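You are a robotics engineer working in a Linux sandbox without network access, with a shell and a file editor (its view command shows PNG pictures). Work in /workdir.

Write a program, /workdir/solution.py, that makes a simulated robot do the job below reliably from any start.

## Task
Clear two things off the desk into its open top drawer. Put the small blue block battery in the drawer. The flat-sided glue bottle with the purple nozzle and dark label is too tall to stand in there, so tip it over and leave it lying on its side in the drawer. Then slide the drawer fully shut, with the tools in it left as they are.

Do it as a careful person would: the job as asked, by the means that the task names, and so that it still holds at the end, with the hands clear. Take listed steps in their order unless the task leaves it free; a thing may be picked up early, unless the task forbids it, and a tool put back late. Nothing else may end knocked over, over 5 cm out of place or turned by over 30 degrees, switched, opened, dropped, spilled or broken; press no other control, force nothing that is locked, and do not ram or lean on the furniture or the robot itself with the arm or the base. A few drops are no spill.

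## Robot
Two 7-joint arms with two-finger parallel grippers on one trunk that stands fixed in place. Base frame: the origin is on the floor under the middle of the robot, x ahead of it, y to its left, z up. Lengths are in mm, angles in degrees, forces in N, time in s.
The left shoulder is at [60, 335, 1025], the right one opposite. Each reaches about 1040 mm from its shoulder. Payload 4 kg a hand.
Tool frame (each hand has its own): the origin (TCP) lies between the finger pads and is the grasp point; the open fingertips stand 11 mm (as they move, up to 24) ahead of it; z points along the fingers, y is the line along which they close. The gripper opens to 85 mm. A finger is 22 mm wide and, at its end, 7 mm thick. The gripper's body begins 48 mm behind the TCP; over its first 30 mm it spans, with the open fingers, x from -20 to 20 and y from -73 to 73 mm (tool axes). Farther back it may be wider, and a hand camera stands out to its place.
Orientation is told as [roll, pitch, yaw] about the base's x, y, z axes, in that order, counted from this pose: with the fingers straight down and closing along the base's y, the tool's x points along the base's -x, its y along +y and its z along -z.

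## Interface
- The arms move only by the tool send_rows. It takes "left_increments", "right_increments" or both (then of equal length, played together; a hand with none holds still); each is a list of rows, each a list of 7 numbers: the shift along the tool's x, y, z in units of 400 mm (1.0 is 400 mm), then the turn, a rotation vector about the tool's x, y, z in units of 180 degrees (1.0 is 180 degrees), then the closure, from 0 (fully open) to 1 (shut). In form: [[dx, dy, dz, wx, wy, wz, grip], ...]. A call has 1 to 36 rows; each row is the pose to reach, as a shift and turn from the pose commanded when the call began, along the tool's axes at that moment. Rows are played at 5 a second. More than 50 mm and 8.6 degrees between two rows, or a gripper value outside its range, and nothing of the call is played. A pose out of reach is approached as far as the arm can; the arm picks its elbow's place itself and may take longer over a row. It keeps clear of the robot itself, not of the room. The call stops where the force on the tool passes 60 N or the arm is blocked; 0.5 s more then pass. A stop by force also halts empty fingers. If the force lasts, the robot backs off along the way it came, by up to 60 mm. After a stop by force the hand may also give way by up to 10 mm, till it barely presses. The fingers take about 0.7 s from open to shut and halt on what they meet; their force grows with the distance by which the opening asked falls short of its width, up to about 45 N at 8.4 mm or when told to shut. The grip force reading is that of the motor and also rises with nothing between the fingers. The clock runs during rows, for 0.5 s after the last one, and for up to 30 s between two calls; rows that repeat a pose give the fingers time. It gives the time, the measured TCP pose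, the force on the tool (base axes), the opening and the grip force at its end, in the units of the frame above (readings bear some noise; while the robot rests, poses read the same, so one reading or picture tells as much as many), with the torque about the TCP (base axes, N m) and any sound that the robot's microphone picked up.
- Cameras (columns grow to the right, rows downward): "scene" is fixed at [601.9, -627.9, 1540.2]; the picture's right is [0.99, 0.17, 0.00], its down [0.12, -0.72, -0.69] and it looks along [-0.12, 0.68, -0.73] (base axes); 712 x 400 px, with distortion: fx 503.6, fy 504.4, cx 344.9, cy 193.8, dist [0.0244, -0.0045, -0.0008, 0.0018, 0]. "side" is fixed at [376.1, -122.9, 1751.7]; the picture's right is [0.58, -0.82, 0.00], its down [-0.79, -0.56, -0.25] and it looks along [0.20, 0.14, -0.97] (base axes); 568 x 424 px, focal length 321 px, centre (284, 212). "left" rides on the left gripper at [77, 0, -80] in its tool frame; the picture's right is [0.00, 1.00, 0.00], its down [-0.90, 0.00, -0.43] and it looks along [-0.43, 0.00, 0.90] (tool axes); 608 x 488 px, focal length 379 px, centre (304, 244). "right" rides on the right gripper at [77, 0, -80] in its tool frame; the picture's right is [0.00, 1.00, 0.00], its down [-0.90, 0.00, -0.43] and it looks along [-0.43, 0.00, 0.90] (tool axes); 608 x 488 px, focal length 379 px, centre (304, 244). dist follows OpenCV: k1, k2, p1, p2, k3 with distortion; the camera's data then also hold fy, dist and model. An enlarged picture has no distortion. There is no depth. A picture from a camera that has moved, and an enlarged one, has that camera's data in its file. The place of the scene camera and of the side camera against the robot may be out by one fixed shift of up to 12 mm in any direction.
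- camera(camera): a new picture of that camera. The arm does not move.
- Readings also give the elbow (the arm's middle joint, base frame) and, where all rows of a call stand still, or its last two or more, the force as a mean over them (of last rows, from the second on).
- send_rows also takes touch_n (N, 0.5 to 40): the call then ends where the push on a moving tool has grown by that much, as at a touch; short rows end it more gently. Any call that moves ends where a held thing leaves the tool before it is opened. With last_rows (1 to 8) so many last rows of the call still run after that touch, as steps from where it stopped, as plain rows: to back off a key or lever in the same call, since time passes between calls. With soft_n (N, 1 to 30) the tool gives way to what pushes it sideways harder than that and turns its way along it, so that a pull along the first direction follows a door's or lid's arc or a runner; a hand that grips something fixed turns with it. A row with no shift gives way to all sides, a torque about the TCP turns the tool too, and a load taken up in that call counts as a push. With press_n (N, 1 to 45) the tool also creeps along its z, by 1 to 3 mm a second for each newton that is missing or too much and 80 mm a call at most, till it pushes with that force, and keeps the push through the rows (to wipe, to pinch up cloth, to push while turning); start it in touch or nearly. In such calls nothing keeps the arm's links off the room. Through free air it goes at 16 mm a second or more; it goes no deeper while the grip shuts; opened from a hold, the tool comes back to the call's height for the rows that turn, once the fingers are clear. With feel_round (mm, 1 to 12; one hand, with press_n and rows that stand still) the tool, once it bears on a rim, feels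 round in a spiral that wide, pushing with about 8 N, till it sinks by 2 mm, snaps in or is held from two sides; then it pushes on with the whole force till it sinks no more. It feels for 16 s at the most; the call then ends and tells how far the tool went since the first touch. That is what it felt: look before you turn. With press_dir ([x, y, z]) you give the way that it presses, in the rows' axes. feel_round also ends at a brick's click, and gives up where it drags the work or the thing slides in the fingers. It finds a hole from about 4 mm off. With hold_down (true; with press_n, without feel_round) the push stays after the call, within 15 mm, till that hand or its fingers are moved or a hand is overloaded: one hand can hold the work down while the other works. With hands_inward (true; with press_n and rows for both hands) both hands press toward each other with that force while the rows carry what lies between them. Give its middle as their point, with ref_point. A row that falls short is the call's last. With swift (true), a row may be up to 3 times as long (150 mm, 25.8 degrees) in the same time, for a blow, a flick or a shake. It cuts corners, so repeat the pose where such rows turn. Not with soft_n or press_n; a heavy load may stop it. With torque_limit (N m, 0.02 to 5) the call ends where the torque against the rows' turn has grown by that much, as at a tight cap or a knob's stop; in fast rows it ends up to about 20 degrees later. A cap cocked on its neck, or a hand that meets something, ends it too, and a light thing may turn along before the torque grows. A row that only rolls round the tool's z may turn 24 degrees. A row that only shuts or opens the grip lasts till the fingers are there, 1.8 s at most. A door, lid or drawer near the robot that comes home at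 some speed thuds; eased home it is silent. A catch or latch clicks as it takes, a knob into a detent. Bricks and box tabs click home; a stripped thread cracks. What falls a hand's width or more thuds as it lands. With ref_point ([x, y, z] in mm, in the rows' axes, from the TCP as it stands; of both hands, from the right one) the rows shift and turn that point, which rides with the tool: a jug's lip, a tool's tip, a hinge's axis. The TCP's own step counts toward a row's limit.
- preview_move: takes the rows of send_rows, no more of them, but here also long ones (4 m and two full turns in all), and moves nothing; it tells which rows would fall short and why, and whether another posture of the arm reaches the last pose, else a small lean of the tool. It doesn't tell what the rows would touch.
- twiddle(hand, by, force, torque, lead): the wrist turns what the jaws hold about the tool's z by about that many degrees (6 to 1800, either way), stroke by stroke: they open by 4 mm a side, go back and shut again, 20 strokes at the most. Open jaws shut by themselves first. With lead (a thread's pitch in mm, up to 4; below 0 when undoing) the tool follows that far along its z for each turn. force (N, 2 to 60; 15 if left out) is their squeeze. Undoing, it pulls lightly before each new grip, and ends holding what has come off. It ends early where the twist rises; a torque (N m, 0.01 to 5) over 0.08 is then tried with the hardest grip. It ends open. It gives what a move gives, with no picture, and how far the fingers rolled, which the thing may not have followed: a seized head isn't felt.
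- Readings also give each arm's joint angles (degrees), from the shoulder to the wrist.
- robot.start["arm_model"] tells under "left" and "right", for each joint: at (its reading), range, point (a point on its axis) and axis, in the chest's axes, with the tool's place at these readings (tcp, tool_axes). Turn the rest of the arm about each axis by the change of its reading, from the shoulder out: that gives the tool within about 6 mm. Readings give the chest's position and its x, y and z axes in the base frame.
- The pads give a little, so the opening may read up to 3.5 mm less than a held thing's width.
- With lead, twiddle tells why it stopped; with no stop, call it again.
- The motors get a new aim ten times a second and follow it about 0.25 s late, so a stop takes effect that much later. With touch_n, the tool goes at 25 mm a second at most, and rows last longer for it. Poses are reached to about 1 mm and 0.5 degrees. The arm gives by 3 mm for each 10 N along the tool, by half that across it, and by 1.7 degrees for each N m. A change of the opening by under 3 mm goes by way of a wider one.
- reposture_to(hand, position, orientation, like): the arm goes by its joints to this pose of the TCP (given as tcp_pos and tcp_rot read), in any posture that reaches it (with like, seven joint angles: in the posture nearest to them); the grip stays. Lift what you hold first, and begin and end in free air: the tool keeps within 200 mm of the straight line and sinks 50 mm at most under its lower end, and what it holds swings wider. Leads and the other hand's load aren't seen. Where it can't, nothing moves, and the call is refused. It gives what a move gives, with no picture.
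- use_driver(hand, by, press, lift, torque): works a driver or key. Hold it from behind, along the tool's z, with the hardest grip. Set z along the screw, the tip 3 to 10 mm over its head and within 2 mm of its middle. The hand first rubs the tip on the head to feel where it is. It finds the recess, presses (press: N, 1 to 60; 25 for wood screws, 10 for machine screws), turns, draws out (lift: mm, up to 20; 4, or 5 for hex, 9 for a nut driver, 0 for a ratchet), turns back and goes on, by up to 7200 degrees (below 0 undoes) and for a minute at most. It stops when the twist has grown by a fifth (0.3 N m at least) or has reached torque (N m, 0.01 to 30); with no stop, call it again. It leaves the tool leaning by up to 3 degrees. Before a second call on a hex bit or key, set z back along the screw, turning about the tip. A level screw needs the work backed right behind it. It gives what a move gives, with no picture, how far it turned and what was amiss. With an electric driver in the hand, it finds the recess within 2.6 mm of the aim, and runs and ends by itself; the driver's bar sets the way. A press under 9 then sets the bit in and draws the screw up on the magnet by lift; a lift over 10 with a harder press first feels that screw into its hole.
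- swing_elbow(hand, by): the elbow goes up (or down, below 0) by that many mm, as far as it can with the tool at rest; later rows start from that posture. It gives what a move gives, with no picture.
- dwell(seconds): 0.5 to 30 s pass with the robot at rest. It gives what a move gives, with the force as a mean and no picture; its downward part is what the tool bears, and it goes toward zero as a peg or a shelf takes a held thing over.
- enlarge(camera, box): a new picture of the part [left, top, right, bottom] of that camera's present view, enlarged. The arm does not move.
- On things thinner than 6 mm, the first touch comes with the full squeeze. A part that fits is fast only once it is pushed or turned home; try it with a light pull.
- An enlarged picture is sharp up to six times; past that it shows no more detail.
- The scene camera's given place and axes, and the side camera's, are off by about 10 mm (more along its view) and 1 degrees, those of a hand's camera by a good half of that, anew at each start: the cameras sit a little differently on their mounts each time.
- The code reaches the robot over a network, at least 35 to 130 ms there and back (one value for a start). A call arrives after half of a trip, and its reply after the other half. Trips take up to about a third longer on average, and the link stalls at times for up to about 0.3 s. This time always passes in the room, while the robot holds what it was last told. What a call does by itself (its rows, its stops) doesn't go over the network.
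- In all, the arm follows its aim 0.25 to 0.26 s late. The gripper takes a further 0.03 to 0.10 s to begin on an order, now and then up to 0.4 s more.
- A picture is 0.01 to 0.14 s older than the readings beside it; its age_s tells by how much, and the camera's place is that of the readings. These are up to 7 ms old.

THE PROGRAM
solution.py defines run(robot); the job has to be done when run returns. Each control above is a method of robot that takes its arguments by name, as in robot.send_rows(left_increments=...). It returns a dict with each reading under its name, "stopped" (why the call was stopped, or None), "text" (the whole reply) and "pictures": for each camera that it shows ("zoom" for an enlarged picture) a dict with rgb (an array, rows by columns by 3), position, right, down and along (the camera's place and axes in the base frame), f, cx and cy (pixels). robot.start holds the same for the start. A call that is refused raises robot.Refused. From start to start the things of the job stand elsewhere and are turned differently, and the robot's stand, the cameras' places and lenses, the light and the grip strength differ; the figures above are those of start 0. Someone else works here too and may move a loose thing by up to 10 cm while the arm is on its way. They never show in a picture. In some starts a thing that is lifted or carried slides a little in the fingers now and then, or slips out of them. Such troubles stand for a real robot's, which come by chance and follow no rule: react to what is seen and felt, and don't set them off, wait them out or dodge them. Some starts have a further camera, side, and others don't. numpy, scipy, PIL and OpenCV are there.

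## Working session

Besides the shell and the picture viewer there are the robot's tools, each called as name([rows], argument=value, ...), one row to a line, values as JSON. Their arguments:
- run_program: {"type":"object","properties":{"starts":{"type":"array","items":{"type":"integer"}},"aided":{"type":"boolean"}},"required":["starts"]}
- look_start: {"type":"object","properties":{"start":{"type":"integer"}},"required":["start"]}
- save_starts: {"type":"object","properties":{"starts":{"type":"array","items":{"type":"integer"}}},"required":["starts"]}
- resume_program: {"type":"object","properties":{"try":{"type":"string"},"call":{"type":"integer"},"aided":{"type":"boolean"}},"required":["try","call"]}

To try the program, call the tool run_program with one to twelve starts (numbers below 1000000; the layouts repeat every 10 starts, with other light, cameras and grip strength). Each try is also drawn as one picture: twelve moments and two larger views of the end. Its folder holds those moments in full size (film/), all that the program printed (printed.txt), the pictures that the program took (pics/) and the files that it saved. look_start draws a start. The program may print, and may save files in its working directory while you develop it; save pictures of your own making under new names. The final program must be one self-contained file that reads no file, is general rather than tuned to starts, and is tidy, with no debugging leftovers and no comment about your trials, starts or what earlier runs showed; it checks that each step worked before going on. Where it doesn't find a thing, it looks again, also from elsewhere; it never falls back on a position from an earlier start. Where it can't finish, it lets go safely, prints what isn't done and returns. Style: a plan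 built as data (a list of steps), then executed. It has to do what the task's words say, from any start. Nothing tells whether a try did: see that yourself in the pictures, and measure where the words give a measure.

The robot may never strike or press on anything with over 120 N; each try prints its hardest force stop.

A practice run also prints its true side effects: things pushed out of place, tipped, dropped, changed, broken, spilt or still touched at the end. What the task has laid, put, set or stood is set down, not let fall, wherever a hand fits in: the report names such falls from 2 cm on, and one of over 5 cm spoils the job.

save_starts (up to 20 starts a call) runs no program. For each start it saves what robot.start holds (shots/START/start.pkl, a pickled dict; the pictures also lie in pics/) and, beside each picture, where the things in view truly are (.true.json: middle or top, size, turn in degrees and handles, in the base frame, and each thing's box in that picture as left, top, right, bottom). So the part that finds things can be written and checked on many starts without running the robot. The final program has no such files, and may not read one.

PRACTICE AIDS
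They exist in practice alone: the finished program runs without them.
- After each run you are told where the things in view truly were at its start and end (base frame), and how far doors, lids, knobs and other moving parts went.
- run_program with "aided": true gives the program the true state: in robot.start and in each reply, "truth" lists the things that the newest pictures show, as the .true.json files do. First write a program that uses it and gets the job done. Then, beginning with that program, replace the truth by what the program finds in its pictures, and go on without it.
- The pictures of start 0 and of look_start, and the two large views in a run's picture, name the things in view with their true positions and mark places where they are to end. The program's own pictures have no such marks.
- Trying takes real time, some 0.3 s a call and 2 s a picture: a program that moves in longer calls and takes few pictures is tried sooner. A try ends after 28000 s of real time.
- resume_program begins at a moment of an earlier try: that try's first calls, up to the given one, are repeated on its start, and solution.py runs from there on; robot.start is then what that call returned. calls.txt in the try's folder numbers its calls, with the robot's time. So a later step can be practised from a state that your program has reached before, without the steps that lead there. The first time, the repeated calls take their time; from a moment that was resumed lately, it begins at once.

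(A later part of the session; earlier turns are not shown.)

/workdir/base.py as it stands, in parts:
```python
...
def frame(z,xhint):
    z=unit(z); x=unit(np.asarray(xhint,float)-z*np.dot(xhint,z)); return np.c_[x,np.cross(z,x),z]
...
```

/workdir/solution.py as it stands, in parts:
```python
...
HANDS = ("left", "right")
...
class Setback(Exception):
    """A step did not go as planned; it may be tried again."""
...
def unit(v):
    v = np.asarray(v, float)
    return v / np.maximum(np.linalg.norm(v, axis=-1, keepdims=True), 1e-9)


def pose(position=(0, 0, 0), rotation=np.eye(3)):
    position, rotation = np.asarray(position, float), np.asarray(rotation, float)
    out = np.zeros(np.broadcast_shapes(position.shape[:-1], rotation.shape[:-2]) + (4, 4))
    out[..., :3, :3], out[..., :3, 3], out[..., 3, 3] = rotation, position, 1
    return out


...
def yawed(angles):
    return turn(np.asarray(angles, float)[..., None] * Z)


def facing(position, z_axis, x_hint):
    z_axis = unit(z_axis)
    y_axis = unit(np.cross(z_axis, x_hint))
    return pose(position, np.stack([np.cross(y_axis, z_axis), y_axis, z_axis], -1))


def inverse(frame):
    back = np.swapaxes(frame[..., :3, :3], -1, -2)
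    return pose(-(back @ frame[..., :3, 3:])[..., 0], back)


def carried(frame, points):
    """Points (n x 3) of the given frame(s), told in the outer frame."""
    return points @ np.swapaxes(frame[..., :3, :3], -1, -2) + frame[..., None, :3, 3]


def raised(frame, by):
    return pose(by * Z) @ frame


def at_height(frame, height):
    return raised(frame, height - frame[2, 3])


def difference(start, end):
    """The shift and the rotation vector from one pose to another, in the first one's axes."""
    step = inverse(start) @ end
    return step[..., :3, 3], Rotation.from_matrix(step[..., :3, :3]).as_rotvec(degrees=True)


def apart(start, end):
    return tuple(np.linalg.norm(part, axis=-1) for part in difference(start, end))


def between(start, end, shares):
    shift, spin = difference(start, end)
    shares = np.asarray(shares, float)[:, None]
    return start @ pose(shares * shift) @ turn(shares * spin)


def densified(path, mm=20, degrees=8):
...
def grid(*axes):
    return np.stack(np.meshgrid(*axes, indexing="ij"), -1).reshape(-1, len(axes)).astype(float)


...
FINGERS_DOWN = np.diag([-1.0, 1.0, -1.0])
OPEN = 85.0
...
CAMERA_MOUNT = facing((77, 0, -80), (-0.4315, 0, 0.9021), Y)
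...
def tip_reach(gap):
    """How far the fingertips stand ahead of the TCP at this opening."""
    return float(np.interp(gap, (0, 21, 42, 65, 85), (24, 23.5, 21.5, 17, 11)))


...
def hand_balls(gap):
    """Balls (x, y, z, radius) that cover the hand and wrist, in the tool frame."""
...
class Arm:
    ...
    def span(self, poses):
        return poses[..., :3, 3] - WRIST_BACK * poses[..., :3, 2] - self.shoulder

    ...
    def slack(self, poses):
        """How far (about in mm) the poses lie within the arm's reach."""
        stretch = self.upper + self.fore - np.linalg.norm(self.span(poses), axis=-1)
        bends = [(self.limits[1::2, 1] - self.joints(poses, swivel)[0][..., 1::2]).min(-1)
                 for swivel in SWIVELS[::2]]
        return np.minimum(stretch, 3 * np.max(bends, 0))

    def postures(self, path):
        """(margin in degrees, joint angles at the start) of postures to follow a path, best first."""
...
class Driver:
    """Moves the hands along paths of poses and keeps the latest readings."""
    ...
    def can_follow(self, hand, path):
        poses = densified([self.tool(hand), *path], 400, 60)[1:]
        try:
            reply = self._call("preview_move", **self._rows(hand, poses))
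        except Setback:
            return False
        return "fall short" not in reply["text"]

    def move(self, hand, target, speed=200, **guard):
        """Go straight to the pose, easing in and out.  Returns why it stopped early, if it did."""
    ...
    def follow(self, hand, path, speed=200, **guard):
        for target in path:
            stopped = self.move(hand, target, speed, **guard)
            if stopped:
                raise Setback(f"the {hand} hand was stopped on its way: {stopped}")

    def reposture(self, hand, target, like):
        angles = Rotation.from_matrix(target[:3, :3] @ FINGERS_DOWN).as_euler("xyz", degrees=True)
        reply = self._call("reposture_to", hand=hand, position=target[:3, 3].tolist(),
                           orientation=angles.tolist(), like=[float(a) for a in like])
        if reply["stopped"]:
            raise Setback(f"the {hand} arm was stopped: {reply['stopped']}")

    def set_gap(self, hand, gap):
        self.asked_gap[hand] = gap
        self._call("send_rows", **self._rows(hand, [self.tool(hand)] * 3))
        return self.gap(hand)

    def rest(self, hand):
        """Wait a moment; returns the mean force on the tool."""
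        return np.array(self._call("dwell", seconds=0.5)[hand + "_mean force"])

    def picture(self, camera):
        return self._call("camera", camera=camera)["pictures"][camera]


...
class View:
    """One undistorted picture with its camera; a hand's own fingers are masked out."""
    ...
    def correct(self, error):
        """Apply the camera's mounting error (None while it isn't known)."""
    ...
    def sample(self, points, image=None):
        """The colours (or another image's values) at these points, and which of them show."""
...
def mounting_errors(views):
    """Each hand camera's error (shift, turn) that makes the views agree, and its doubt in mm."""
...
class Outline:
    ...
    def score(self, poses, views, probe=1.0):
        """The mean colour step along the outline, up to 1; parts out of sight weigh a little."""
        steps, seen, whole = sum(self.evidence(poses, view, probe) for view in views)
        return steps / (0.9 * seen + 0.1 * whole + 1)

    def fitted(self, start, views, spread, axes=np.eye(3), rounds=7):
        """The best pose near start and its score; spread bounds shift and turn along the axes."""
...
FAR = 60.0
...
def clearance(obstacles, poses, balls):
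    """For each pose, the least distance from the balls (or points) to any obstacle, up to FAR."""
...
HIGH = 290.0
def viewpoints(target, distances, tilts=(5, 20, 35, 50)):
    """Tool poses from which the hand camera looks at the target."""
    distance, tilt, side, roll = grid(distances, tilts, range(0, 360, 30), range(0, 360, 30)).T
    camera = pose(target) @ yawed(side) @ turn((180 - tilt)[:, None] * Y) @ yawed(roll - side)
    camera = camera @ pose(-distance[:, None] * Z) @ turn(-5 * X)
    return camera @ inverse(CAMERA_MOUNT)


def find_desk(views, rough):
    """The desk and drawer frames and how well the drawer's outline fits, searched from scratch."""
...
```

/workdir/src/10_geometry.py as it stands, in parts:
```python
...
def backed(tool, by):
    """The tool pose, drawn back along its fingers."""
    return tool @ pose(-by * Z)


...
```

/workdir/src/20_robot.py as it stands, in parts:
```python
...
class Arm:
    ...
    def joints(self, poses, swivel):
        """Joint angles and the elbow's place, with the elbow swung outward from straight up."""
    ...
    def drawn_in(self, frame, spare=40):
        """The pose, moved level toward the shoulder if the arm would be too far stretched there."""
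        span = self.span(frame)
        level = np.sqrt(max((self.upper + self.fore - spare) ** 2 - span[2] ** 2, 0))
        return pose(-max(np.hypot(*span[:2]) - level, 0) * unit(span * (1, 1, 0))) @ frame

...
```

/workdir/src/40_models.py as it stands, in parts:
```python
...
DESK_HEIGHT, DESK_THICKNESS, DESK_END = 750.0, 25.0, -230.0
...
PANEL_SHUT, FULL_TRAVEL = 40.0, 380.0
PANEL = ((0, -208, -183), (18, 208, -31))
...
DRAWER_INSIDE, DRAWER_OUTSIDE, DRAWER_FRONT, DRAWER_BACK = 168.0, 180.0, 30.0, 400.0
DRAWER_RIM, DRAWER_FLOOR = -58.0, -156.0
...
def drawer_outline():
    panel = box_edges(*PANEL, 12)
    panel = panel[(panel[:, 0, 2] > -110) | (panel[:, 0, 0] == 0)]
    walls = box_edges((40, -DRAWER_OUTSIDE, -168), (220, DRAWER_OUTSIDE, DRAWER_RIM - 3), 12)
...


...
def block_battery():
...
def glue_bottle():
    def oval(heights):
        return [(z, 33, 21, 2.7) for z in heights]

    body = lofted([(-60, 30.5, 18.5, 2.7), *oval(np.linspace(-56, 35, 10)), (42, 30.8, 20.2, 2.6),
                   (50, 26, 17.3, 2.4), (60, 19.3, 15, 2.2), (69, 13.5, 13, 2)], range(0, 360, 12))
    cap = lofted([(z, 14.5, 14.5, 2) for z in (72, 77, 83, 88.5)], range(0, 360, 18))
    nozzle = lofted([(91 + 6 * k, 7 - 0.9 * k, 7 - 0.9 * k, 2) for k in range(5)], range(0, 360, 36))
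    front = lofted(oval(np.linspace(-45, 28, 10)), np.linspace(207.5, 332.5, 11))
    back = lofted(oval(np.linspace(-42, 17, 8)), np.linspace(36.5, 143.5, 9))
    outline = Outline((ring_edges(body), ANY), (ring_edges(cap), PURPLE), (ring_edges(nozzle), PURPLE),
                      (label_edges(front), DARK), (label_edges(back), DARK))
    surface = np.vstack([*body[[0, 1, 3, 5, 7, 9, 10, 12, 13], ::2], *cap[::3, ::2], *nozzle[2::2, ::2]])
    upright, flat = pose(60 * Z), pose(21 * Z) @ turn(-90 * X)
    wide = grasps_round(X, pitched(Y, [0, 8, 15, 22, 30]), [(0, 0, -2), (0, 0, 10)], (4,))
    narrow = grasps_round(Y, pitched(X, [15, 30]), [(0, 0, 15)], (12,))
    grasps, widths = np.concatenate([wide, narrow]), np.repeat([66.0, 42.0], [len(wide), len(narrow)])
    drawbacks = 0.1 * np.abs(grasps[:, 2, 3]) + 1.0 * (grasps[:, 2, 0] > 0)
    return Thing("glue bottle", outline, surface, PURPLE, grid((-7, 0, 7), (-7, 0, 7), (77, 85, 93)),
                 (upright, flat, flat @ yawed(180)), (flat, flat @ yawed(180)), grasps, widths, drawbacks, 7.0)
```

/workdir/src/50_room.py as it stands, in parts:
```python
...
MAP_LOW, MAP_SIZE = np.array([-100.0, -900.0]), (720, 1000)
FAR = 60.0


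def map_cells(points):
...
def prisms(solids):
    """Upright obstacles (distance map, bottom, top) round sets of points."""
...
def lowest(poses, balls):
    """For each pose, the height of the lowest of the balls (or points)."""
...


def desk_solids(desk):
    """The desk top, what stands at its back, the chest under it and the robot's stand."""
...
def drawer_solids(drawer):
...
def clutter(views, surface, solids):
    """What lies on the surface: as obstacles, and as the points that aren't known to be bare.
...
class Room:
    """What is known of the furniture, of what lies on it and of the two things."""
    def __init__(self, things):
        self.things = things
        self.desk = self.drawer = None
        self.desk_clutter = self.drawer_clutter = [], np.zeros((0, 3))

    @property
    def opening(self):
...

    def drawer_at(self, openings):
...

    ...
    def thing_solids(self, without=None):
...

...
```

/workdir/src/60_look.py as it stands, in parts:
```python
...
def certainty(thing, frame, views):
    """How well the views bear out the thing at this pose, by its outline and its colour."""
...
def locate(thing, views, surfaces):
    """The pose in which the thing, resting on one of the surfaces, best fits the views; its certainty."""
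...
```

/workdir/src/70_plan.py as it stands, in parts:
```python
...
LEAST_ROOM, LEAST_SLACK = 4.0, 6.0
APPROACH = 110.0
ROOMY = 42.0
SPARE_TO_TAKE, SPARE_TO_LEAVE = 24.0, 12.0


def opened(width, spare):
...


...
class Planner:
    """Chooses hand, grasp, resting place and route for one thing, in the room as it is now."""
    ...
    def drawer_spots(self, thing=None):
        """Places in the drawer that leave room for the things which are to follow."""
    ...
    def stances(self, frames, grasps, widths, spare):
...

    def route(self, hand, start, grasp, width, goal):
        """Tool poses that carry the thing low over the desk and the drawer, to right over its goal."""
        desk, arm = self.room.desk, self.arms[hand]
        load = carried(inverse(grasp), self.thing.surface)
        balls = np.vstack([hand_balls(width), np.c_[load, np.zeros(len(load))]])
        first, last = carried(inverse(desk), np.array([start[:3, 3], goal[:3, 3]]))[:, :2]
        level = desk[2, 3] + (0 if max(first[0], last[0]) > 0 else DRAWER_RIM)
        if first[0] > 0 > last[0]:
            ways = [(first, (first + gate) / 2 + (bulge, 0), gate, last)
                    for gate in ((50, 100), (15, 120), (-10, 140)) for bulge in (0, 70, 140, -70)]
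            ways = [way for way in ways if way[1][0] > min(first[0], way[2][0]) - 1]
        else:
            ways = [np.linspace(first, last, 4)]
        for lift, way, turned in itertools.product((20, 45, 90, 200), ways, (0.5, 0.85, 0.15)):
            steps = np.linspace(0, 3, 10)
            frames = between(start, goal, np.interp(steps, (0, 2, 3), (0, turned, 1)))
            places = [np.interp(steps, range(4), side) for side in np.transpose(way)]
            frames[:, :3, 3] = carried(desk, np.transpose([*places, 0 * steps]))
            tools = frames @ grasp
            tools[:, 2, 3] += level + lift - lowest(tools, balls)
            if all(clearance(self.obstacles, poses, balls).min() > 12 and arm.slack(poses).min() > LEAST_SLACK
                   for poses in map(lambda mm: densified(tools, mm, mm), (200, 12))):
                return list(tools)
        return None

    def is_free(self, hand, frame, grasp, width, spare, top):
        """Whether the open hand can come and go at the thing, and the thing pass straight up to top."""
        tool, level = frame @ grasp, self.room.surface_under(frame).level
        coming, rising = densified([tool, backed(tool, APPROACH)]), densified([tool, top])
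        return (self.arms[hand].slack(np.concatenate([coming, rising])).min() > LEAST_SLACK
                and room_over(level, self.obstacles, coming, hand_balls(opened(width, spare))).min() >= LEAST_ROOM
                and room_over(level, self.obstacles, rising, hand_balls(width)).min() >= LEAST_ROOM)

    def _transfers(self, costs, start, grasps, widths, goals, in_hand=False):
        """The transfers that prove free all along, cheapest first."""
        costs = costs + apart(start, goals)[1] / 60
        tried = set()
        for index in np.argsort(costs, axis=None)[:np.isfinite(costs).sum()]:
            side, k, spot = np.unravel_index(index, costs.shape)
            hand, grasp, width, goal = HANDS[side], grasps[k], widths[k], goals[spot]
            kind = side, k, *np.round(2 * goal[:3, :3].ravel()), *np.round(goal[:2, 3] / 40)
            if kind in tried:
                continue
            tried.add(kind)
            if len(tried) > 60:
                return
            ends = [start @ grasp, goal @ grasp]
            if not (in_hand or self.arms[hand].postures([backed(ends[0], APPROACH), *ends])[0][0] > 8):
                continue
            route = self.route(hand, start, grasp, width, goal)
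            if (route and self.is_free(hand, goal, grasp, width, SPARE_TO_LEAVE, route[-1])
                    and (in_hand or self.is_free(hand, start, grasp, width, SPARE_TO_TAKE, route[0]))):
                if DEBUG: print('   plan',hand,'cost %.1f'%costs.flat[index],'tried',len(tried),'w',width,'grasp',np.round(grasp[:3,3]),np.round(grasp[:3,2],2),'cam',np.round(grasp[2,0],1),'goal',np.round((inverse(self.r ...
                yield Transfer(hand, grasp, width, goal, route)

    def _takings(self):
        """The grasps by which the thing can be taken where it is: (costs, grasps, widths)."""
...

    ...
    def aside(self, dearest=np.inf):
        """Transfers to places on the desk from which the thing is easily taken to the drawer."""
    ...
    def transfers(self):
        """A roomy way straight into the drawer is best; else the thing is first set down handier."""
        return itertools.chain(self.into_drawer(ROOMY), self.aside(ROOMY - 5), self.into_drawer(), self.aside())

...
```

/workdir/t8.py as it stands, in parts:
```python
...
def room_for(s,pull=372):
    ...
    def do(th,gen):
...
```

```bash
cd /workdir && python - <<'E'
p='src/70_plan.py'; s=open(p).read()
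old=s[s.index("    def route(self"):s.index("    def is_free(")]
s=s.replace(old,'''    def ways(self, first, last, lift):
        """Lines of four points in the desk frame that stay over the desk and the drawer, shortest first."""
        gates = [(50, 100), (15, 120), (-10, 140), (40, 20), (40, -60)] if first[0] > 0 > last[0] else []
        ways = [(first, via, gate, last) for gate in gates or [(first + 2 * last) / 3]
                for via in [(first + gate) / 2, *grid(range(60, 300, 70), range(0, 400, 90))[:99 * (first[0] > 0)]]]
        ways = np.array(ways)
        lengths = np.linalg.norm(np.diff(ways, axis=1), axis=2).sum(1) - 2 * np.minimum(ways[:, 2, 0], 40)
        points = np.linspace(ways[:, :-1], ways[:, 1:], 8, endpoint=False, axis=2).reshape(len(ways), -1, 2)
        points = carried(self.room.desk, np.dstack([points, lift + 20 + 0 * points[..., 0]]))
        room = clearance(self.obstacles, pose(points), np.zeros((1, 3))) if lift < 150 else 0 * points[..., 0] + FAR
        keep = room[:, 4:-6].min(1) >= min(FAR, lift + 20) - 1
        return ways[keep][np.argsort(lengths[keep])]

    def route(self, hand, start, grasp, width, goal, in_hand):
        """Tool poses that carry the thing low over the desk and the drawer, to right over its goal."""
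        desk, arm = self.room.desk, self.arms[hand]
        load = carried(inverse(grasp), self.thing.surface)
        balls = np.vstack([hand_balls(width), np.c_[load, np.zeros(len(load))]])
        first, last = carried(inverse(desk), np.array([start[:3, 3], goal[:3, 3]]))[:, :2]
        level = desk[2, 3] + (0 if max(first[0], last[0]) > 0 else DRAWER_RIM)
        steps = np.linspace(0, 3, 10)
        turns = [between(start, goal, np.interp(steps, (0, 2, 3), (0, share, 1))) for share in (0.5, 0.85, 0.15)]
        for lift in (20, 45, 90, 200):
            for way, frames in itertools.product(self.ways(first, last, lift), turns):
                places = [np.interp(steps, range(4), side) for side in way.T]
                frames[:, :3, 3] = carried(desk, np.transpose([*places, 0 * steps]))
                tools = frames @ grasp
                tools[:, 2, 3] += level + lift - lowest(tools, balls)
                if (np.linalg.norm(arm.span(tools), axis=1).max() < arm.upper + arm.fore - LEAST_SLACK
                        and clearance(self.obstacles, tools, balls).min() > 12
                        and clearance(self.obstacles, densified(tools, 12, 8), balls).min() > 12
                        and (in_hand or arm.postures([start @ grasp, *tools, goal @ grasp])[0][0] > 5)):
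                    return list(tools)
        return None

''')
s=s.replace("self.route(hand, start, grasp, width, goal)","self.route(hand, start, grasp, width, goal, in_hand)")
s+='''

def stroke(room, arms, opening):
    """How shut fingertips best move the drawer toward this opening.

    Returns the hand, its pose in the drawer's frame as it bears on the panel, and how far it gets.
    """
    balls, pulling = hand_balls(0.0), opening > room.opening
    tips = balls[balls[:, 2] > 20, :3]
    if pulling:
        options = [((PANEL[1][0], y, PANEL[1][2] - 18), (0, lean, -1))
                   for y, lean in grid((0, -60, 60, -110, 110), (0, -0.3, 0.3))]
    else:
        options = [((0, y, z), (np.sin(pitch), lean * np.sin(pitch), -np.cos(pitch)))
                   for y, z, pitch, lean in grid((0, -80, 80, -160, 160), (-55, -150),
                                                 np.radians([12, 30, 45, 60, 75]), (0, -0.4, 0.4))]
    away = X if pulling else -X
    contacts = np.array([backed(facing(point, way, side * X), tip_reach(0))
                         for (point, way), side in itertools.product(options, (-1, 1))])
    contacts[:, 0, 3] -= away[0] * ((carried(contacts, tips) - options[0][0]) @ away).min(1)
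    entries = room.drawer @ pose(STANDOFF * away) @ contacts
    obstacles = room.obstacles()
    free = clearance(obstacles, np.array([backed(entries, by) for by in (0, 25, 50, 80)]), balls).min(0)
    contacts = contacts[free > STANDOFF - 3]
    openings = np.linspace(room.opening, opening, int(abs(opening - room.opening) / 25) + 2)
    tools = room.drawer_at(openings)[:, None] @ contacts
    fixed = prisms(desk_solids(room.desk) + room.thing_solids())
    free = np.minimum(clearance(fixed, tools, balls), 30)
    best = []
    for hand in HANDS:
        margin = np.minimum.accumulate(np.minimum(free, arms[hand].slack(tools) / 2))
        for contact, margins, path in zip(contacts, margin.T, tools.swapaxes(0, 1)):
            count = np.count_nonzero(margins > 12)
            if count > 1:
                drawback = abs(contact[1, 3]) / 40 + 10 * abs(contact[1, 2]) - margins[count - 1] / 2
                best.append((-count, drawback, hand, contact, openings[count - 1], path[[0, count - 1]]))
    for _, _, hand, contact, reached, path in sorted(best, key=lambda item: item[:2]):
        if arms[hand].postures(path)[0][0] > 15:
            return hand, contact, reached
    raise Setback("no hand can get at the drawer")
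'''
s=s.replace("ROOMY = 42.0\n","ROOMY = 42.0\nSTANDOFF = 14.0\n")
open(p,'w').write(s)
p='src/40_models.py'; s=open(p).read()
s=s.replace("1.0 * (grasps[:, 2, 0] > 0)","4.0 * (grasps[:, 2, 0] < 0)")
open(p,'w').write(s)
E
cat > src/80_job.py <<'E'


# --------------------------------------------------------------------------------------- job

SURE = 0.33
WORKING_OPENING = FULL_TRAVEL - 8


@dataclass
class Hold:
    """A thing in a hand, and the way it is going."""
    thing: Thing
    transfer: Transfer


class Job:
    def __init__(self, robot):
        self.driver = Driver(robot)
        self.arms = self.driver.arms
        self.battery, self.bottle = block_battery(), glue_bottle()
        self.room = Room([self.battery, self.bottle])
        self.errors = dict.fromkeys(HANDS)
        self.views = [View(picture, camera if camera in HANDS else None)
                      for camera, picture in robot.start["pictures"].items()]
        self.hold = None

    # Moving an empty hand

    def over(self, hand, frame, height=HIGH, spare=40):
        return self.arms[hand].drawn_in(at_height(frame, max(frame[2, 3], DESK_HEIGHT + height)), spare)

    def way_up(self, hand):
        """The roomiest way from where the hand is to above everything on the desk."""
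        start = self.driver.tool(hand)
        if start[2, 3] > DESK_HEIGHT + HIGH - 5:
            return []
        out = pose(-100 * self.room.desk[:3, 0]) @ start if self.room.desk is not None else start
        ways = [[step, self.over(hand, step)] for step in
                (start, backed(start, 50), backed(start, APPROACH), raised(start, 90), out)]
        obstacles, balls = self.room.obstacles(), hand_balls(self.driver.asked_gap[hand])

        def tightness(way):
            poses = densified([start, *way], 10)
            if self.arms[hand].slack(poses[-1]) < 0:
                return np.inf
            return round(np.sum(1 / (1 + clearance(obstacles, poses, balls).clip(0, 35)) - 1 / 36), 2)

        return min(ways, key=tightness)

    def travel(self, hand, path):
        """Bring the empty hand to the path's first pose, which is high up, ready to follow the rest."""
        driver = self.driver
        way = self.way_up(hand)
        if way:
            driver.follow(hand, way, 150)
        if not driver.can_follow(hand, path):
            high = self.over(hand, path[0], HIGH + 70, 110)
            for _, like in self.arms[hand].postures([high, *path])[:2]:
                driver.move(hand, [self.over(hand, driver.tool(hand), HIGH + 70, 110)])
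                driver.reposture(hand, high, like)
                if driver.can_follow(hand, path):
                    break
            else:
                return False
        driver.follow(hand, path[:1])
        return True

    def park(self, hand):
        side = self.arms[hand].side
        spot = pose((380, 480 * side, 1100)) @ yawed(50 * side) @ pose(rotation=FINGERS_DOWN)
        if apart(self.driver.tool(hand), spot)[0] > 20 and not self.travel(hand, [spot]):
            raise Setback(f"the {hand} arm can't be drawn back")

    def make_way_for(self, hand):
        self.park(HANDS[1 - HANDS.index(hand)])

    # Looking

    def snap(self, hand):
        view = View(self.driver.picture(hand), hand, self.driver.gap(hand))
        view.correct(self.errors[hand])
        return view

    def look(self, target, count, hand=None, tilts=(5, 20, 35)):
        """Views of the target from different sides, by the given hand or else the handier one."""
        options = viewpoints(target, (380, 460, 540, 620), tilts)
        options = options[np.abs(options[:, 2, 3] - DESK_HEIGHT - HIGH - 60) < 60]
        options = options[clearance(self.room.obstacles(), options, hand_balls(OPEN)) >= FAR]
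        usable = {h: options[self.arms[h].slack(options) > 50] for h in ([hand] if hand else HANDS)}
        hand = max(usable, key=lambda h: len(usable[h]) / (300 + np.linalg.norm(self.driver.tool(h)[:3, 3] - target)))
        options, views = usable[hand], []
        self.make_way_for(hand)
        sides = unit((options @ CAMERA_MOUNT)[:, :3, 3] - target)
        costs = 0.5 * np.linalg.norm((options @ CAMERA_MOUNT)[:, :3, 3] - target, axis=1)
        for _ in range(min(count, len(options))):
            shift, spin = apart(self.driver.tool(hand), options)
            order = np.argsort(costs + shift + 3 * spin)[:40]
            chosen = next((k for k in order if self.arms[hand].postures([self.driver.tool(hand), options[k]])[0][0] > 5), order[0])
            if self.travel(hand, [options[chosen]]):
                if self.driver.asked_gap[hand] < OPEN - 5:
                    self.driver.set_gap(hand, OPEN)
                views.append(self.snap(hand))
            costs += 25 * np.maximum(0, 35 - np.degrees(np.arccos(np.clip(sides @ sides[chosen], -1, 1))))
        return views

    def find(self, thing):
        """Look for the thing where it was last, and then all over the desk and the drawer."""
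        room = self.room
        places = [*carried(room.desk, np.array([(120, 300, 30), (120, -20, 30), (150, 560, 30)])),
                  carried(room.drawer, np.array([(150, 0, DRAWER_FLOOR)]))[0]]
        if thing.pose is not None:
            places.insert(0, thing.pose[:3, 3])
        for place in places:
            views = self.look(place, 2)
            found, sure = locate(thing, views, (room.desk_top, room.drawer_floor))
            if sure > 0.2 and (sure < SURE + 0.1 or np.linalg.norm(found[:3, 3] - place) > 150):
                views += self.look(found[:3, 3], 2)
                found, sure = locate(thing, views, (room.desk_top, room.drawer_floor))
            if sure > SURE:
                thing.pose = found
                return
        raise Setback(f"the {thing.name} is nowhere to be seen")

    def confirm(self, hand, thing, views):
        """Check by a new picture that the things are where they were; refines the thing's pose."""
        view = self.snap(hand)
        for other in {thing, self.bottle}:
            if view.sample(carried(other.pose, other.core))[1].mean() < 0.8:
                continue
            found, _ = other.outline.fitted(other.pose, [view], (3, 3, 0, 0, 0, 4))
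            sure, shift = certainty(other, found, [view]), apart(other.pose, found)[0]
            if DEBUG: print('   confirm',other.name,'sure %.2f'%sure,np.round(apart(other.pose,found),1))
            if sure < 0.22 or shift > 8:
                self.find(other)
                raise Setback(f"the {other.name} has been moved")
        views.append(view)

    # The steps of the plan

    def survey(self):
        """Find the furniture and the two things; the hand cameras are calibrated on the way."""
        room = self.room
        room.desk = None
        desk, drawer, _ = find_desk(self.views, rough=True)
        desk_middle, drawer_middle = carried(desk, np.array([(130, 320, 30)]))[0], carried(drawer, np.array([(130, 0, -100)]))[0]
        fresh = self.look(drawer_middle, 3, "right") + self.look(drawer_middle, 2, "left") + self.look(desk_middle, 3, "left")
        self.views = [view for view in self.views if view.hand] + fresh
        self.errors, doubts = mounting_errors(self.views)
        for view in self.views:
            view.correct(self.errors[view.hand])
        desk, drawer, quality = find_desk(self.views, rough=False)
        if DEBUG: print('   survey',np.round(list(doubts.values()),2),round(quality,2),desk[:3,3],drawer[:3,3])
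        if max(doubts.values()) > 1.0 or quality < 0.45:
            raise Setback("the pictures don't show the drawer well enough")
        room.desk, room.drawer = desk, drawer
        for thing in room.things:
            thing.pose, sure = locate(thing, fresh, [room.desk_top])
            if sure < SURE:
                thing.pose = None
                self.find(thing)
            if DEBUG: print('   found',thing.name,round(sure,2),thing.pose[:3,3])
        room.desk_clutter = clutter(fresh, room.desk_top, room.thing_solids())

    def slide(self, opening):
        """One stroke that moves the drawer toward the opening.  Returns whether it met a stop."""
        room, driver = self.room, self.driver
        hand, contact, reached = stroke(room, self.arms, opening)
        away = pose(np.sign(opening - room.opening) * STANDOFF * X)
        entry, end = room.drawer @ away @ contact, room.drawer_at(reached) @ contact
        if DEBUG: print('   stroke',hand,'%.0f->%.0f'%(room.opening,reached),np.round(contact[:3,3]),np.round(contact[:3,2],2),np.round(contact[:3,0],2))
        self.make_way_for(hand)
        if not self.travel(hand, [self.over(hand, backed(entry, 80)), backed(entry, 80), entry, end]):
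            raise Setback("the hand can't follow the drawer")
        driver.set_gap(hand, 0.0)
        driver.follow(hand, [backed(entry, 80)], 150)
        driver.follow(hand, [entry], 100, touch_n=8)
        stopped = driver.move(hand, [room.drawer @ contact], 20, touch_n=20)
        stopped = stopped or driver.move(hand, [room.drawer_at(reached + 15 * (reached < 1)) @ contact], 80, touch_n=20)
        if DEBUG: print('   force',driver.rest(hand),stopped)
        if reached < 1 and not stopped:
            stopped = driver.move(hand, [room.drawer_at(-10) @ contact], 8, touch_n=10)
        tool = driver.tool(hand)
        room.drawer = room.drawer_at(PANEL_SHUT - (inverse(room.desk) @ tool @ inverse(contact))[0, 3] if 0 else
                                     PANEL_SHUT + contact[0, 3] - (inverse(room.desk) @ tool)[0, 3])
        if DEBUG: print('   now',round(room.opening,1),stopped,driver.readings[hand+'_wrist_force'])
        leaving = pose(room.desk[:3, :3] @ away[:3, 3]) @ tool
        driver.follow(hand, [leaving], 50)
        driver.follow(hand, [backed(leaving, 80)], 150)
        return bool(stopped)

    def widen(self):
        """Draw the drawer further out, since the hand doesn't fit beside the desk's edge otherwise."""
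        room = self.room
        if room.opening < WORKING_OPENING - 15:
            self.slide(WORKING_OPENING)
        views = self.look(carried(room.drawer, np.array([(190, 0, DRAWER_FLOOR)]))[0], 4, tilts=(5, 20))
        drawer, quality = drawer_outline().fitted(room.drawer, views, (6, 0, 0, 0, 0, 0), room.desk[:3, :3])
        if DEBUG: print('   drawer',round(quality,2),apart(room.drawer,drawer)[0])
        if quality < 0.35:
            guesses = room.drawer_at(np.arange(60, FULL_TRAVEL + 10, 2))
            drawer = guesses[drawer_outline().score(guesses, views, 2).argmax()]
        room.drawer = drawer
        if quality < 0.35 or room.opening < WORKING_OPENING - 15:
            raise Setback("the drawer hasn't come out far enough")
        room.drawer_clutter = clutter(views, room.drawer_floor, desk_solids(room.desk)[:1] + drawer_solids(room.drawer))

    def is_stowed(self, thing):
        points = carried(inverse(self.room.drawer) @ thing.pose, thing.surface)
        inside = np.abs(points[:, 1]).max() < DRAWER_INSIDE + 5 and points[:, 0].min() > DRAWER_FRONT - 5
        return inside and points[:, 2].max() < DRAWER_RIM

    def stow(self, thing):
        """Bring the thing into the drawer, by way of handier places on the desk if need be."""
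        for _ in range(4):
            if self.is_stowed(thing):
                return
            later = self.room.things[self.room.things.index(thing) + 1:]
            if not (self.take(thing, Planner(self.room, self.arms, thing).transfers())
                    or any(self.take(other, Planner(self.room, self.arms, other).aside()) for other in later)):
                self.find(thing)
                raise Setback(f"no hand can take the {thing.name} where it is")
            self.deliver()
        if not self.is_stowed(thing):
            raise Setback(f"the {thing.name} is still not in the drawer")

    def take(self, thing, transfers):
        """Grip the thing for the first of the transfers that the arm can do.  False if there's none."""
        driver = self.driver
        for transfer in itertools.islice(transfers, 5):
            hand, tool, end = transfer.hand, thing.pose @ transfer.grasp, transfer.goal @ transfer.grasp
            hover = backed(tool, APPROACH)
            self.make_way_for(hand)
            if self.travel(hand, [self.over(hand, hover), hover, tool, *transfer.route[::3], end, backed(end, APPROACH)]):
                break
        else:
            return False
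        driver.set_gap(hand, opened(transfer.width, SPARE_TO_TAKE))
        views = []
        self.confirm(hand, thing, views)
        for distance in (APPROACH, 50):
            driver.follow(hand, [backed(tool, distance)], 120)
            self.confirm(hand, thing, views)
        found, _ = thing.outline.fitted(thing.pose, views, (1.5, 1.5, 0, 0, 0, 2))
        if DEBUG: print('   refined',np.round(thing.pose[:3,3],1),np.round(found[:3,3],1),np.round(apart(found,thing.pose),1))
        thing.pose = found
        driver.follow(hand, [backed(found @ transfer.grasp, 25), found @ transfer.grasp], 60, touch_n=5)
        gap = driver.set_gap(hand, transfer.width - thing.squeeze)
        if DEBUG: print('   gap',gap,driver.readings[hand+'_finger_force'],driver.readings[hand+'_wrist_force'])
        if abs(gap - transfer.width) > 5:
            driver.set_gap(hand, opened(transfer.width, SPARE_TO_TAKE))
            self.find(thing)
            raise Setback(f"the fingers missed the {thing.name}")
        self.hold = Hold(thing, transfer)
        return True

    def seen_grasp(self):
        """The tool's pose in the held thing's frame, as the hand's camera sees it now."""
        thing, transfer = self.hold.thing, self.hold.transfer
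        view, tool = self.snap(transfer.hand), self.driver.tool(transfer.hand)
        found, _ = thing.outline.fitted(tool @ inverse(transfer.grasp), [view], (4, 0, 4, 0, 5, 0), tool[:3, :3])
        if DEBUG: print('   in hand sure %.2f'%certainty(thing,found,[view]),np.round(np.r_[difference(inverse(transfer.grasp),inverse(tool)@found)],1),self.driver.gap(transfer.hand))
        return inverse(found) @ tool

    def deliver(self):
        """Carry the held thing to its goal, set it down by touch and see that it rests there."""
        driver, thing, transfer = self.driver, self.hold.thing, self.hold.transfer
        hand = transfer.hand
        driver.follow(hand, transfer.route[:1], 80)
        self.seen_grasp()
        driver.follow(hand, transfer.route[1:], 130)
        self.seen_grasp()
        end = transfer.goal @ transfer.grasp
        if driver.tool(hand)[2, 3] > end[2, 3] + 60:
            driver.follow(hand, [raised(end, 45)], 80)
            self.seen_grasp()
        stopped = driver.move(hand, [raised(end, 8)], 60, touch_n=4) or driver.move(hand, [raised(end, -10)], 10, touch_n=3)
        if DEBUG: print('   set down',stopped,np.round(driver.tool(hand)[:3,3]-end[:3,3],1),driver.readings[hand+'_wrist_force'])
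        thing.pose = driver.tool(hand) @ inverse(transfer.grasp)
        driver.set_gap(hand, opened(transfer.width, SPARE_TO_LEAVE))
        self.hold = None
        driver.follow(hand, [backed(driver.tool(hand), APPROACH)], 80)
        thing.pose = transfer.goal
        self.find(thing)
        if DEBUG: print('   rests',np.round(thing.pose[:3,3],1),np.round(apart(transfer.goal,thing.pose),1))

    def recover(self):
        """After a setback: nothing stays in a hand, and what may have moved is looked for again."""
        if self.hold:
            thing, transfer = self.hold.thing, self.hold.transfer
            if DEBUG: print('   recover gap',self.driver.gap(transfer.hand),self.driver.tool(transfer.hand)[:3,3])
            thing.pose = self.driver.tool(transfer.hand) @ inverse(transfer.grasp)
            self.hold = None
            self.find(thing)

    def shut(self):
        for _ in range(4):
            if self.slide(0.0):
                break
        if abs(self.room.opening) > 5:
            raise Setback(f"the drawer stopped {self.room.opening:.0f} mm short")

    def withdraw(self):
        for hand in HANDS:
            self.park(hand)


def run(robot):
    job = Job(robot)
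    plan = [("find the drawer and the two things", job.survey, (), 3),
            ("draw the drawer out and map its floor", job.widen, (), 3),
            ("put the battery in the drawer", job.stow, (job.battery,), 8),
            ("lay the glue bottle in the drawer", job.stow, (job.bottle,), 8),
            ("slide the drawer shut", job.shut, (), 2),
            ("take the hands clear", job.withdraw, (), 2)]
    for number, (title, action, arguments, tries) in enumerate(plan):
        for attempt in range(tries):
            try:
                if attempt:
                    job.recover()
                action(*arguments)
                break
            except Setback as setback:
                print(f"{title}: {setback}")
        else:
            print("Not done:", "; ".join(step[0] for step in plan[number:]))
            return
    print("Done.")
E
cat > dev_tail.py <<'E'


DEBUG = True
np.set_printoptions(precision=1, suppress=True, linewidth=200)
import pickle as _pk
_rec = []
_snap = Job.snap
def _snap2(self, hand):
    import sys
    pic = self.driver.picture(hand)
    view = View(pic, hand, self.driver.gap(hand)); view.correct(self.errors[hand])
    _rec.append(dict(pic=dict(pic), hand=hand, gap=self.driver.gap(hand), tag=sys._getframe(1).f_code.co_name, tool=self.driver.tool(hand), t=self.driver.readings['t'],
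                     poses=[t.pose for t in self.room.things], hold=self.hold and (self.hold.thing.name, self.hold.transfer.grasp), desk=self.room.desk, drawer=self.room.drawer))
    _state['job'] = self
    return view
_state = {}
Job.snap = _snap2
_run = run
def run(robot):
    try: _run(robot)
    finally:
        j = _state.get('job')
        _pk.dump(dict(rec=_rec, errors=j and j.errors, taken=j and (j.room.desk_clutter[1].astype('f4'), j.room.drawer_clutter[1].astype('f4'))), open('rec.pkl', 'wb'))
E
cat > build.sh <<'E'
cd /workdir; cat src/[0-9]*.py dev_tail.py > solution.py; python -m pyflakes solution.py 2>/dev/null; python -c "import solution"
E
sh build.sh; python t8.py 3 6 7 2>&1 | cut -c1-220
cat > t9.py <<'E'
from t8 import *
for s in (1,5,6,7,9,10):
    R,arms,B,G=room_for(s,300); t0=time.time()
    h,c,r=stroke(R,arms,372); print(s,'pull',h,r,c[:3,3],c[:3,2]*10,c[:3,0])
    R.drawer=R.drawer_at(372); B.pose=G.pose=None
    while R.opening>1:
        h,c,r=stroke(R,arms,0); print('   push',h,round(r),c[:3,3],c[:3,2]*10,c[:3,0],round(time.time()-t0,1)); R.drawer=R.drawer_at(r)
E
python t9.py
```

```text
   plan left cost 27.2 tried 9 w 26.0 grasp [  0. -10.  16.] [ 0.   0.5 -0.9] cam 0.5 goal [-156. -132. -134.] [0. 0. 1.] tilt 30->30 room 29.3 17.9 slack 44 88 turn 92
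3 battery t 10.8 margins [117, 103, 92] lift 200
   plan right cost 28.2 tried 1 w 66.0 grasp [ 0.  4. -1.] [-0.  -1.  -0.3] cam 1.0 goal [ -76.   78. -135.] [-0.3 -0.9  0. ] tilt 75->15 room 60.0 10.0 slack 154 152 turn 162
3 glue bottle t 7.5 margins [45, 14, -30] lift 20
   plan left cost 19.4 tried 1 w 17.5 grasp [-6.  0. 10.] [ 0.5  0.  -0.9] cam -0.5 goal [-226.  -32. -134.] [0. 0. 1.] tilt 30->30 room 60.0 15.7 slack 115 55 turn 38
6 battery t 10.6 margins [39, 28, 15] lift 200
   plan left cost 35.8 tried 1 w 66.0 grasp [ 0. -3. -0.] [ 0.   0.9 -0.5] cam 0.9 goal [175. 250.  60.] [0. 0. 1.] tilt 60->60 room 60.0 60.0 slack 145 148 turn 84
6 glue bottle t 18.6 margins [92, 92, 84] lift 20
   plan right cost 26.3 tried 1 w 66.0 grasp [ 0. -4. -1.] [ 0.   1.  -0.1] cam 1.0 goal [ -80.   94. -135.] [-0.1 -1.   0. ] tilt 82->8 room 60.0 12.9 slack 106 35 turn 118
6 glue bottle t 6.7 margins [37, 12, 3] lift 20
   plan left cost 15.9 tried 1 w 26.0 grasp [ 0. -0. 11.] [ 0.  0. -1.] cam -0.0 goal [-216.  -52. -134.] [0. 0. 1.] tilt 0->0 room 60.0 19.1 slack 126 128 turn 9
7 battery t 10.4 margins [80, 42, 31] lift 20
   plan left cost 33.5 tried 36 w 66.0 grasp [ 0.  3. -0.] [-0.  -0.9 -0.5] cam -0.9 goal [ -80.   98. -135.] [-0.1 -1.   0. ] tilt 60->30 room 60.0 12.8 slack 62 170 turn 94
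7 glue bottle t 129.1 margins [16, -1, -30] lift 20Traceback (most recent call last):
  File "/workdir/t9.py", line 4, in <module>
    h,c,r=stroke(R,arms,372); print(s,'pull',h,r,c[:3,3],c[:3,2]*10,c[:3,0])
          ~~~~~~^^^^^^^^^^^^
  File "all", line 1118, in stroke
dev.Setback: no hand can get at the drawer
```

```bash
cd /workdir && python - <<'E'
p='src/70_plan.py'; s=open(p).read()
s=s.replace("PANEL[1][2] - 18)","PANEL[1][2] - 16)").replace("free > STANDOFF - 3","free > 8")
old=s[s.index("        for lift in (20, 45, 90, 200):"):s.index("    def is_free(")]
s=s.replace(old,'''
        def along(way, frames, lift):
            places = np.transpose([np.interp(steps, range(4), side) for side in way.T] + [0 * steps])
            tools = pose(carried(desk, places), frames[:, :3, :3]) @ grasp
            tools[:, 2, 3] += level + lift - lowest(tools, balls)
            return tools

        def suits_arm(tools):
            return in_hand or arm.postures([start @ grasp, *tools, goal @ grasp])[0][0] > 5

        for lift in (20, 45, 90, 200):
            ways = self.ways(first, last, lift)[:25]
            for way, frames in itertools.product(ways, [t for t in turns if len(ways) and suits_arm(along(ways[0], t, lift))]):
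                tools = along(way, frames, lift)
                if (arm.slack(tools).min() > LEAST_SLACK and clearance(self.obstacles, tools, balls).min() > 12
                        and clearance(self.obstacles, densified(tools, 12, 8), balls).min() > 12 and suits_arm(tools)):
                    return list(tools)
        return None

''')
open(p,'w').write(s)
E
python t9.py; cat > t10.py <<'E'
from t8 import *
R,arms,B,G=room_for(7); B.pose=None
P=Planner(R,arms,G)
taking,grasps,widths=P._takings(); goals,gc=P.drawer_spots(); costs=taking+P.stances(goals,grasps,widths,12)+gc
side,k,n=np.unravel_index(costs.argmin(),costs.shape)
tools=np.array(P.route('left',G.pose,grasps[k],66.,goals[n],True))
for sw in (0,25,50,75): print(sw);print(arms['left'].joints(tools[[0,2,4,6,8,9]],sw)[0].round())
E
python t10.py
```

```text
1 pull left 372.0 [ 29.   0. -23.] [  0.   0. -10.] [-1.  0.  0.]
   push left 50 [-24.7   0.  -38. ] [ 7.1  0.  -7.1] [0.7 0.  0.7] 0.7
   push left 25 [-26.    0.  -48.8] [ 9.7  0.  -2.6] [0.3 0.  1. ] 1.1
0
[[ -59.   62.   -0.  123. -101.   76. -175.]
 [ -51.   49.    0.  123. -101.   59.  176.]
 [ -41.   41.    0.  119.  -93.   41.  158.]
 [ -29.   37.    0.  110.  -63.   28.  123.]
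 [  -8.   36.    0.  105.    4.   36.   52.]
 [   2.   42.    0.  100.   15.   50.   38.]]
25
[[ -79.   66.  -26.  123.  -97.   52. -171.]
 [ -73.   54.  -31.  123. -100.   35. -178.]
 [ -65.   46.  -36.  119.  -84.   17.  156.]
 [ -55.   43.  -38.  110.    1.   14.   66.]
 [ -33.   42.  -38.  105.   40.   45.   19.]
 [ -20.   47.  -35.  100.   41.   60.   15.]]
50
[[ -94.   77.  -48.  123.  -94.   28. -167.]
 [ -88.   67.  -56.  123. -108.   11. -163.]
 [ -80.   60.  -62.  119.   73.    8.    7.]
 [ -69.   56.  -65.  110.   63.   28.   11.]
 [ -47.   55.  -66.  105.   62.   62.    2.]
 [ -33.   59.  -63.  100.   59.   77.    0.]]
75
[[-104.   92.  -66.  123.  -95.    3. -160.]
 [ -96.   83.  -75.  123.  105.   14.   -9.]
 [ -86.   77.  -82.  119.   90.   32.   -4.]
 [ -73.   73.  -86.  110.   82.   50.   -0.]
 [ -51.   71.  -87.  105.   76.   83.   -6.]
 [ -38.   74.  -84.  100.   73.   96.   -9.]]Traceback (most recent call last):
  File "/workdir/t9.py", line 7, in <module>
    h,c,r=stroke(R,arms,0); print('   push',h,round(r),c[:3,3],c[:3,2]*10,c[:3,0],round(time.time()-t0,1)); R.drawer=R.drawer_at(r)
          ~~~~~~^^^^^^^^^^
  File "all", line 1124, in stroke
dev.Setback: no hand can get at the drawer
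```

```bash
cd /workdir && python - <<'E'
p='src/80_job.py'; s=open(p).read()
s=s.replace('''    def shut(self):
''','''    def shut(self):
        self.room.forget_contents()
''')
s=s.replace('''        room.drawer = room.drawer_at(PANEL_SHUT - (inverse(room.desk) @ tool @ inverse(contact))[0, 3] if 0 else
                                     PANEL_SHUT + contact[0, 3] - (inverse(room.desk) @ tool)[0, 3])''','''        room.drawer = room.drawer_at(PANEL_SHUT + contact[0, 3] - (inverse(room.desk) @ tool)[0, 3])''')
open(p,'w').write(s)
p='src/50_room.py'; s=open(p).read()
s=s.replace("        self.desk_clutter = self.drawer_clutter = [], np.zeros((0, 3))\n",'''        self.desk_clutter = self.drawer_clutter = NO_CLUTTER

    def forget_contents(self):
        """What is in the drawer goes along with it, and is in the hand's way no longer."""
        self.drawer_clutter = NO_CLUTTER
        for thing in self.things:
            thing.pose = None
''').replace("FAR = 60.0\n","FAR = 60.0\nNO_CLUTTER = [], np.zeros((0, 3))\n")
open(p,'w').write(s)
E
sed -i 's/B.pose=G.pose=None/R.forget_contents()/' t9.py; python t9.py; python t8.py 7 | cut -c1-200; sh build.sh
```

```text
1 pull left 372.0 [ 29.   0. -23.] [  0.   0. -10.] [-1.  0.  0.]
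   push left 50 [-24.7   0.  -38. ] [ 7.1  0.  -7.1] [0.7 0.  0.7] 0.6
   push left 0 [ -26.3    0.  -138. ] [ 8.7  0.  -5. ] [-0.5  0.  -0.9] 1.0
5 pull left 372.0 [ 29.   0. -23.] [  0.   0. -10.] [-1.  0.  0.]
   push left 74 [-15.7   0.  -31.5] [ 2.1  0.  -9.8] [1.  0.  0.2] 0.6
   push left 0 [ -26.3    0.  -138. ] [ 8.7  0.  -5. ] [-0.5  0.  -0.9] 0.9
6 pull right 372.0 [ 29.   0. -23.] [  0.   0. -10.] [-1.  0.  0.]
   push right 0 [ -26.3    0.  -138. ] [ 8.7  0.  -5. ] [-0.5  0.  -0.9] 0.7
7 pull left 372.0 [ 29.   0. -23.] [  0.   0. -10.] [-1.  0.  0.]
   push left 0 [ -26.4  -88.6 -144.2] [ 9.   3.6 -2.4] [-0.4  0.7 -0.5] 0.6
9 pull left 372.0 [ 29.   0. -23.] [  0.   0. -10.] [-1.  0.  0.]
   push left 74 [-15.7   2.  -31.6] [ 2.1 -0.8 -9.7] [1.  0.  0.2] 0.5
   push left 0 [ -26.3    0.  -138. ] [ 8.7  0.  -5. ] [-0.5  0.  -0.9] 0.9
10 pull left 372.0 [ 29.   0. -23.] [  0.   0. -10.] [-1.  0.  0.]
   push left 50 [-24.7   0.  -38. ] [ 7.1  0.  -7.1] [0.7 0.  0.7] 0.5
   push right 0 [ -26.3    0.  -138. ] [ 8.7  0.  -5. ] [-0.5  0.  -0.9] 0.9
   plan left cost 15.9 tried 1 w 26.0 grasp [ 0. -0. 11.] [ 0.  0. -1.] cam -0.0 goal [-216.  -52. -134.] [0. 0. 1.] tilt 0->0 room 60.0 19.1 slack 126 128 turn 9
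7 battery t 8.3 margins [80, 42, 31] lift 20
   plan left cost 33.5 tried 36 w 66.0 grasp [ 0.  3. -0.] [-0.  -0.9 -0.5] cam -0.9 goal [ -80.   98. -135.] [-0.1 -1.   0. ] tilt 60->30 room 60.0 12.8 slack 62 170 turn 94
7 glue bottle t 7.3 margins [16, -1, -30] lift 20
```

run_program(starts=[0])

```text
start 0: the program ran to its end; ended at 420 s after 198 calls; force stops 0; side effects: none; picture: runs/006_start0/film.png
truly, at the start (base frame, mm): block battery middle [701.0, 167.0, 774.0], turned -126.0 degrees; top desk drawer floor top [640.0, -170.0, 594.0], turned -90.0 degrees; glue bottle middle [861.0, 250.0, 837.0], turned 162.0 degrees; top desk drawer middle [643.0, -170.0, 621.0], slid to 300.0 (shut 0.0, open 380.0)
truly, at the end (base frame, mm): block battery middle [839.0, -212.0, 618.0], turned -150.0 degrees; glue bottle middle [991.0, -124.0, 615.0], turned -19.0 degrees; top desk drawer middle [943.0, -170.0, 621.0], slid to -0.0 (shut 0.0, open 380.0)
truly, parts that move: top desk drawer slides from 0 (shut) to 380 (open) mm: 300 at the start, -0 to 366.2 on the way, -0 at the end; tester slider slides from 0 (shut) to 14 (open) mm: -0 at the start, -0 to -0 on the way, -0 at the end; connector lever seven turns from 0 (shut) to 16 (open) degrees: -0 at the start, -0 to -0 on the way, -0 at the end; connector lever five turns from 0 (shut) to 16 (open) degrees: -0 at the start, -0 to -0 on the way, -0 at the end; connector lever eight turns from 0 (shut) to 16 (open) degrees: -0 at the start, -0 to -0 on the way, -0 at the end; sprung jaw slides from 0 (shut) to 3 (open) mm: -0 at the start, -0 to -0 on the way, -0 at the end
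  0. ] 17.6
   in hand sure 0.50 [-3.2 -0.  -7.6  0.  -5.5  0. ] 17.6
   set down stopped in row 4 (left hand): the force on the tool changed by as much as was asked; the commanded pose now lies on the row's line, as far along as the tool got [1.9 1.3 9.1] [-0.5, -0.1, 0.0]
   rests [ 473.6 -211.7  616. ] [3.3 2.9]
   plan left cost 37.9 tried 1 w 42.0 grasp [12. -0. 18.] [-1.   0.  -0.3] cam 1.0 goal [125. 300.  60.] [0. 0. 1.] tilt 75->75 room 60.0 60.0 slack 163 169 turn 21
   confirm glue bottle sure 0.53 [0.7 0.9]
   confirm glue bottle sure 0.71 [0.9 1.2]
   confirm glue bottle sure 0.68 [0.7 1.1]
   refined [862.1 249.5 809.5] [862.7 249.7 809.5] [0.7 1.2]
   gap 41.3 26.3 [-0.9, -1.5, 0.2]
   in hand sure 0.63 [-1.3  0.  -0.2 -0.  -1.2 -0. ] 41.3
   in hand sure 0.60 [-2.2  0.   0.4  0.  -0.4  0. ] 41.3
   set down stopped in row 8 (left hand): the force on the tool changed by as much as was asked; the commanded pose now lies on the row's line, as far along as the tool got [ 0.  -0.1 -0. ] [-1.3, -0.3, -0.3]
   rests [817.  129.5 809.5] [0.5 0.8]
   plan right cost 31.7 tried 5 w 66.0 grasp [ 0.  3. -0.] [-0.  -0.9 -0.5] cam 0.9 goal [ -67.   50. -135.] [-0.4 -0.9  0. ] tilt 60->30 room 60.0 10.0 slack 96 166 turn 168
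   confirm glue bottle sure 0.49 [1.2 0. ]
   confirm glue bottle sure 0.64 [0.8 0.8]
   confirm glue bottle sure 0.59 [0.7 1. ]
   refined [817.  129.5 809.5] [817.7 129.2 809.5] [0.7 0.7]
   gap 65.1 26.3 [-0.3, 0.8, -0.3]
   in hand sure 0.43 [-0.  -6.  -0.9 -2.8 -0.   0. ] 65.1
   in hand sure 0.06 [  0.    1.9 -11.1 -12.3   0.    0. ] 66.8
   in hand sure 0.02 [  0.    7.6  -5.9 -10.2   0.   -0. ] 66.8
   set down stopped in row 6 (right hand): the force on the tool changed by as much as was asked; the commanded pose now lies on the row's line, as far along as the tool got [ 1.3 -0.2 11.2] [-0.2, 0.2, -2.6]
   rests [635.  -98.6 614.5] [24.5  5.7]
   stroke left 367->49 [-25.   0. -38.] [ 0.7  0.  -0.7] [0.7 0.  0.7]
   force [-3.1 -1.1  1.5] None
   now 49.6 None [-3.8, -1.6, 2.9]
   stroke right 50->0 [ -26.    0. -138.] [ 0.9  0.  -0.5] [-0.5  0.  -0.9]
slide the drawer shut: the right hand was stopped on its way: it fell short
   stroke right 50->0 [ -26.    0. -138.] [ 0.9  0.  -0.5] [-0.5  0.  -0.9]
   force [-3.  -1.1  0.4] None
   now 1.7 stopped in row 15 (right hand): the force on the tool changed by as much as was asked; the commanded pose now lies on the row's line, as far along as the tool got [-1.3, 0.1, 1.4]
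Done.
```

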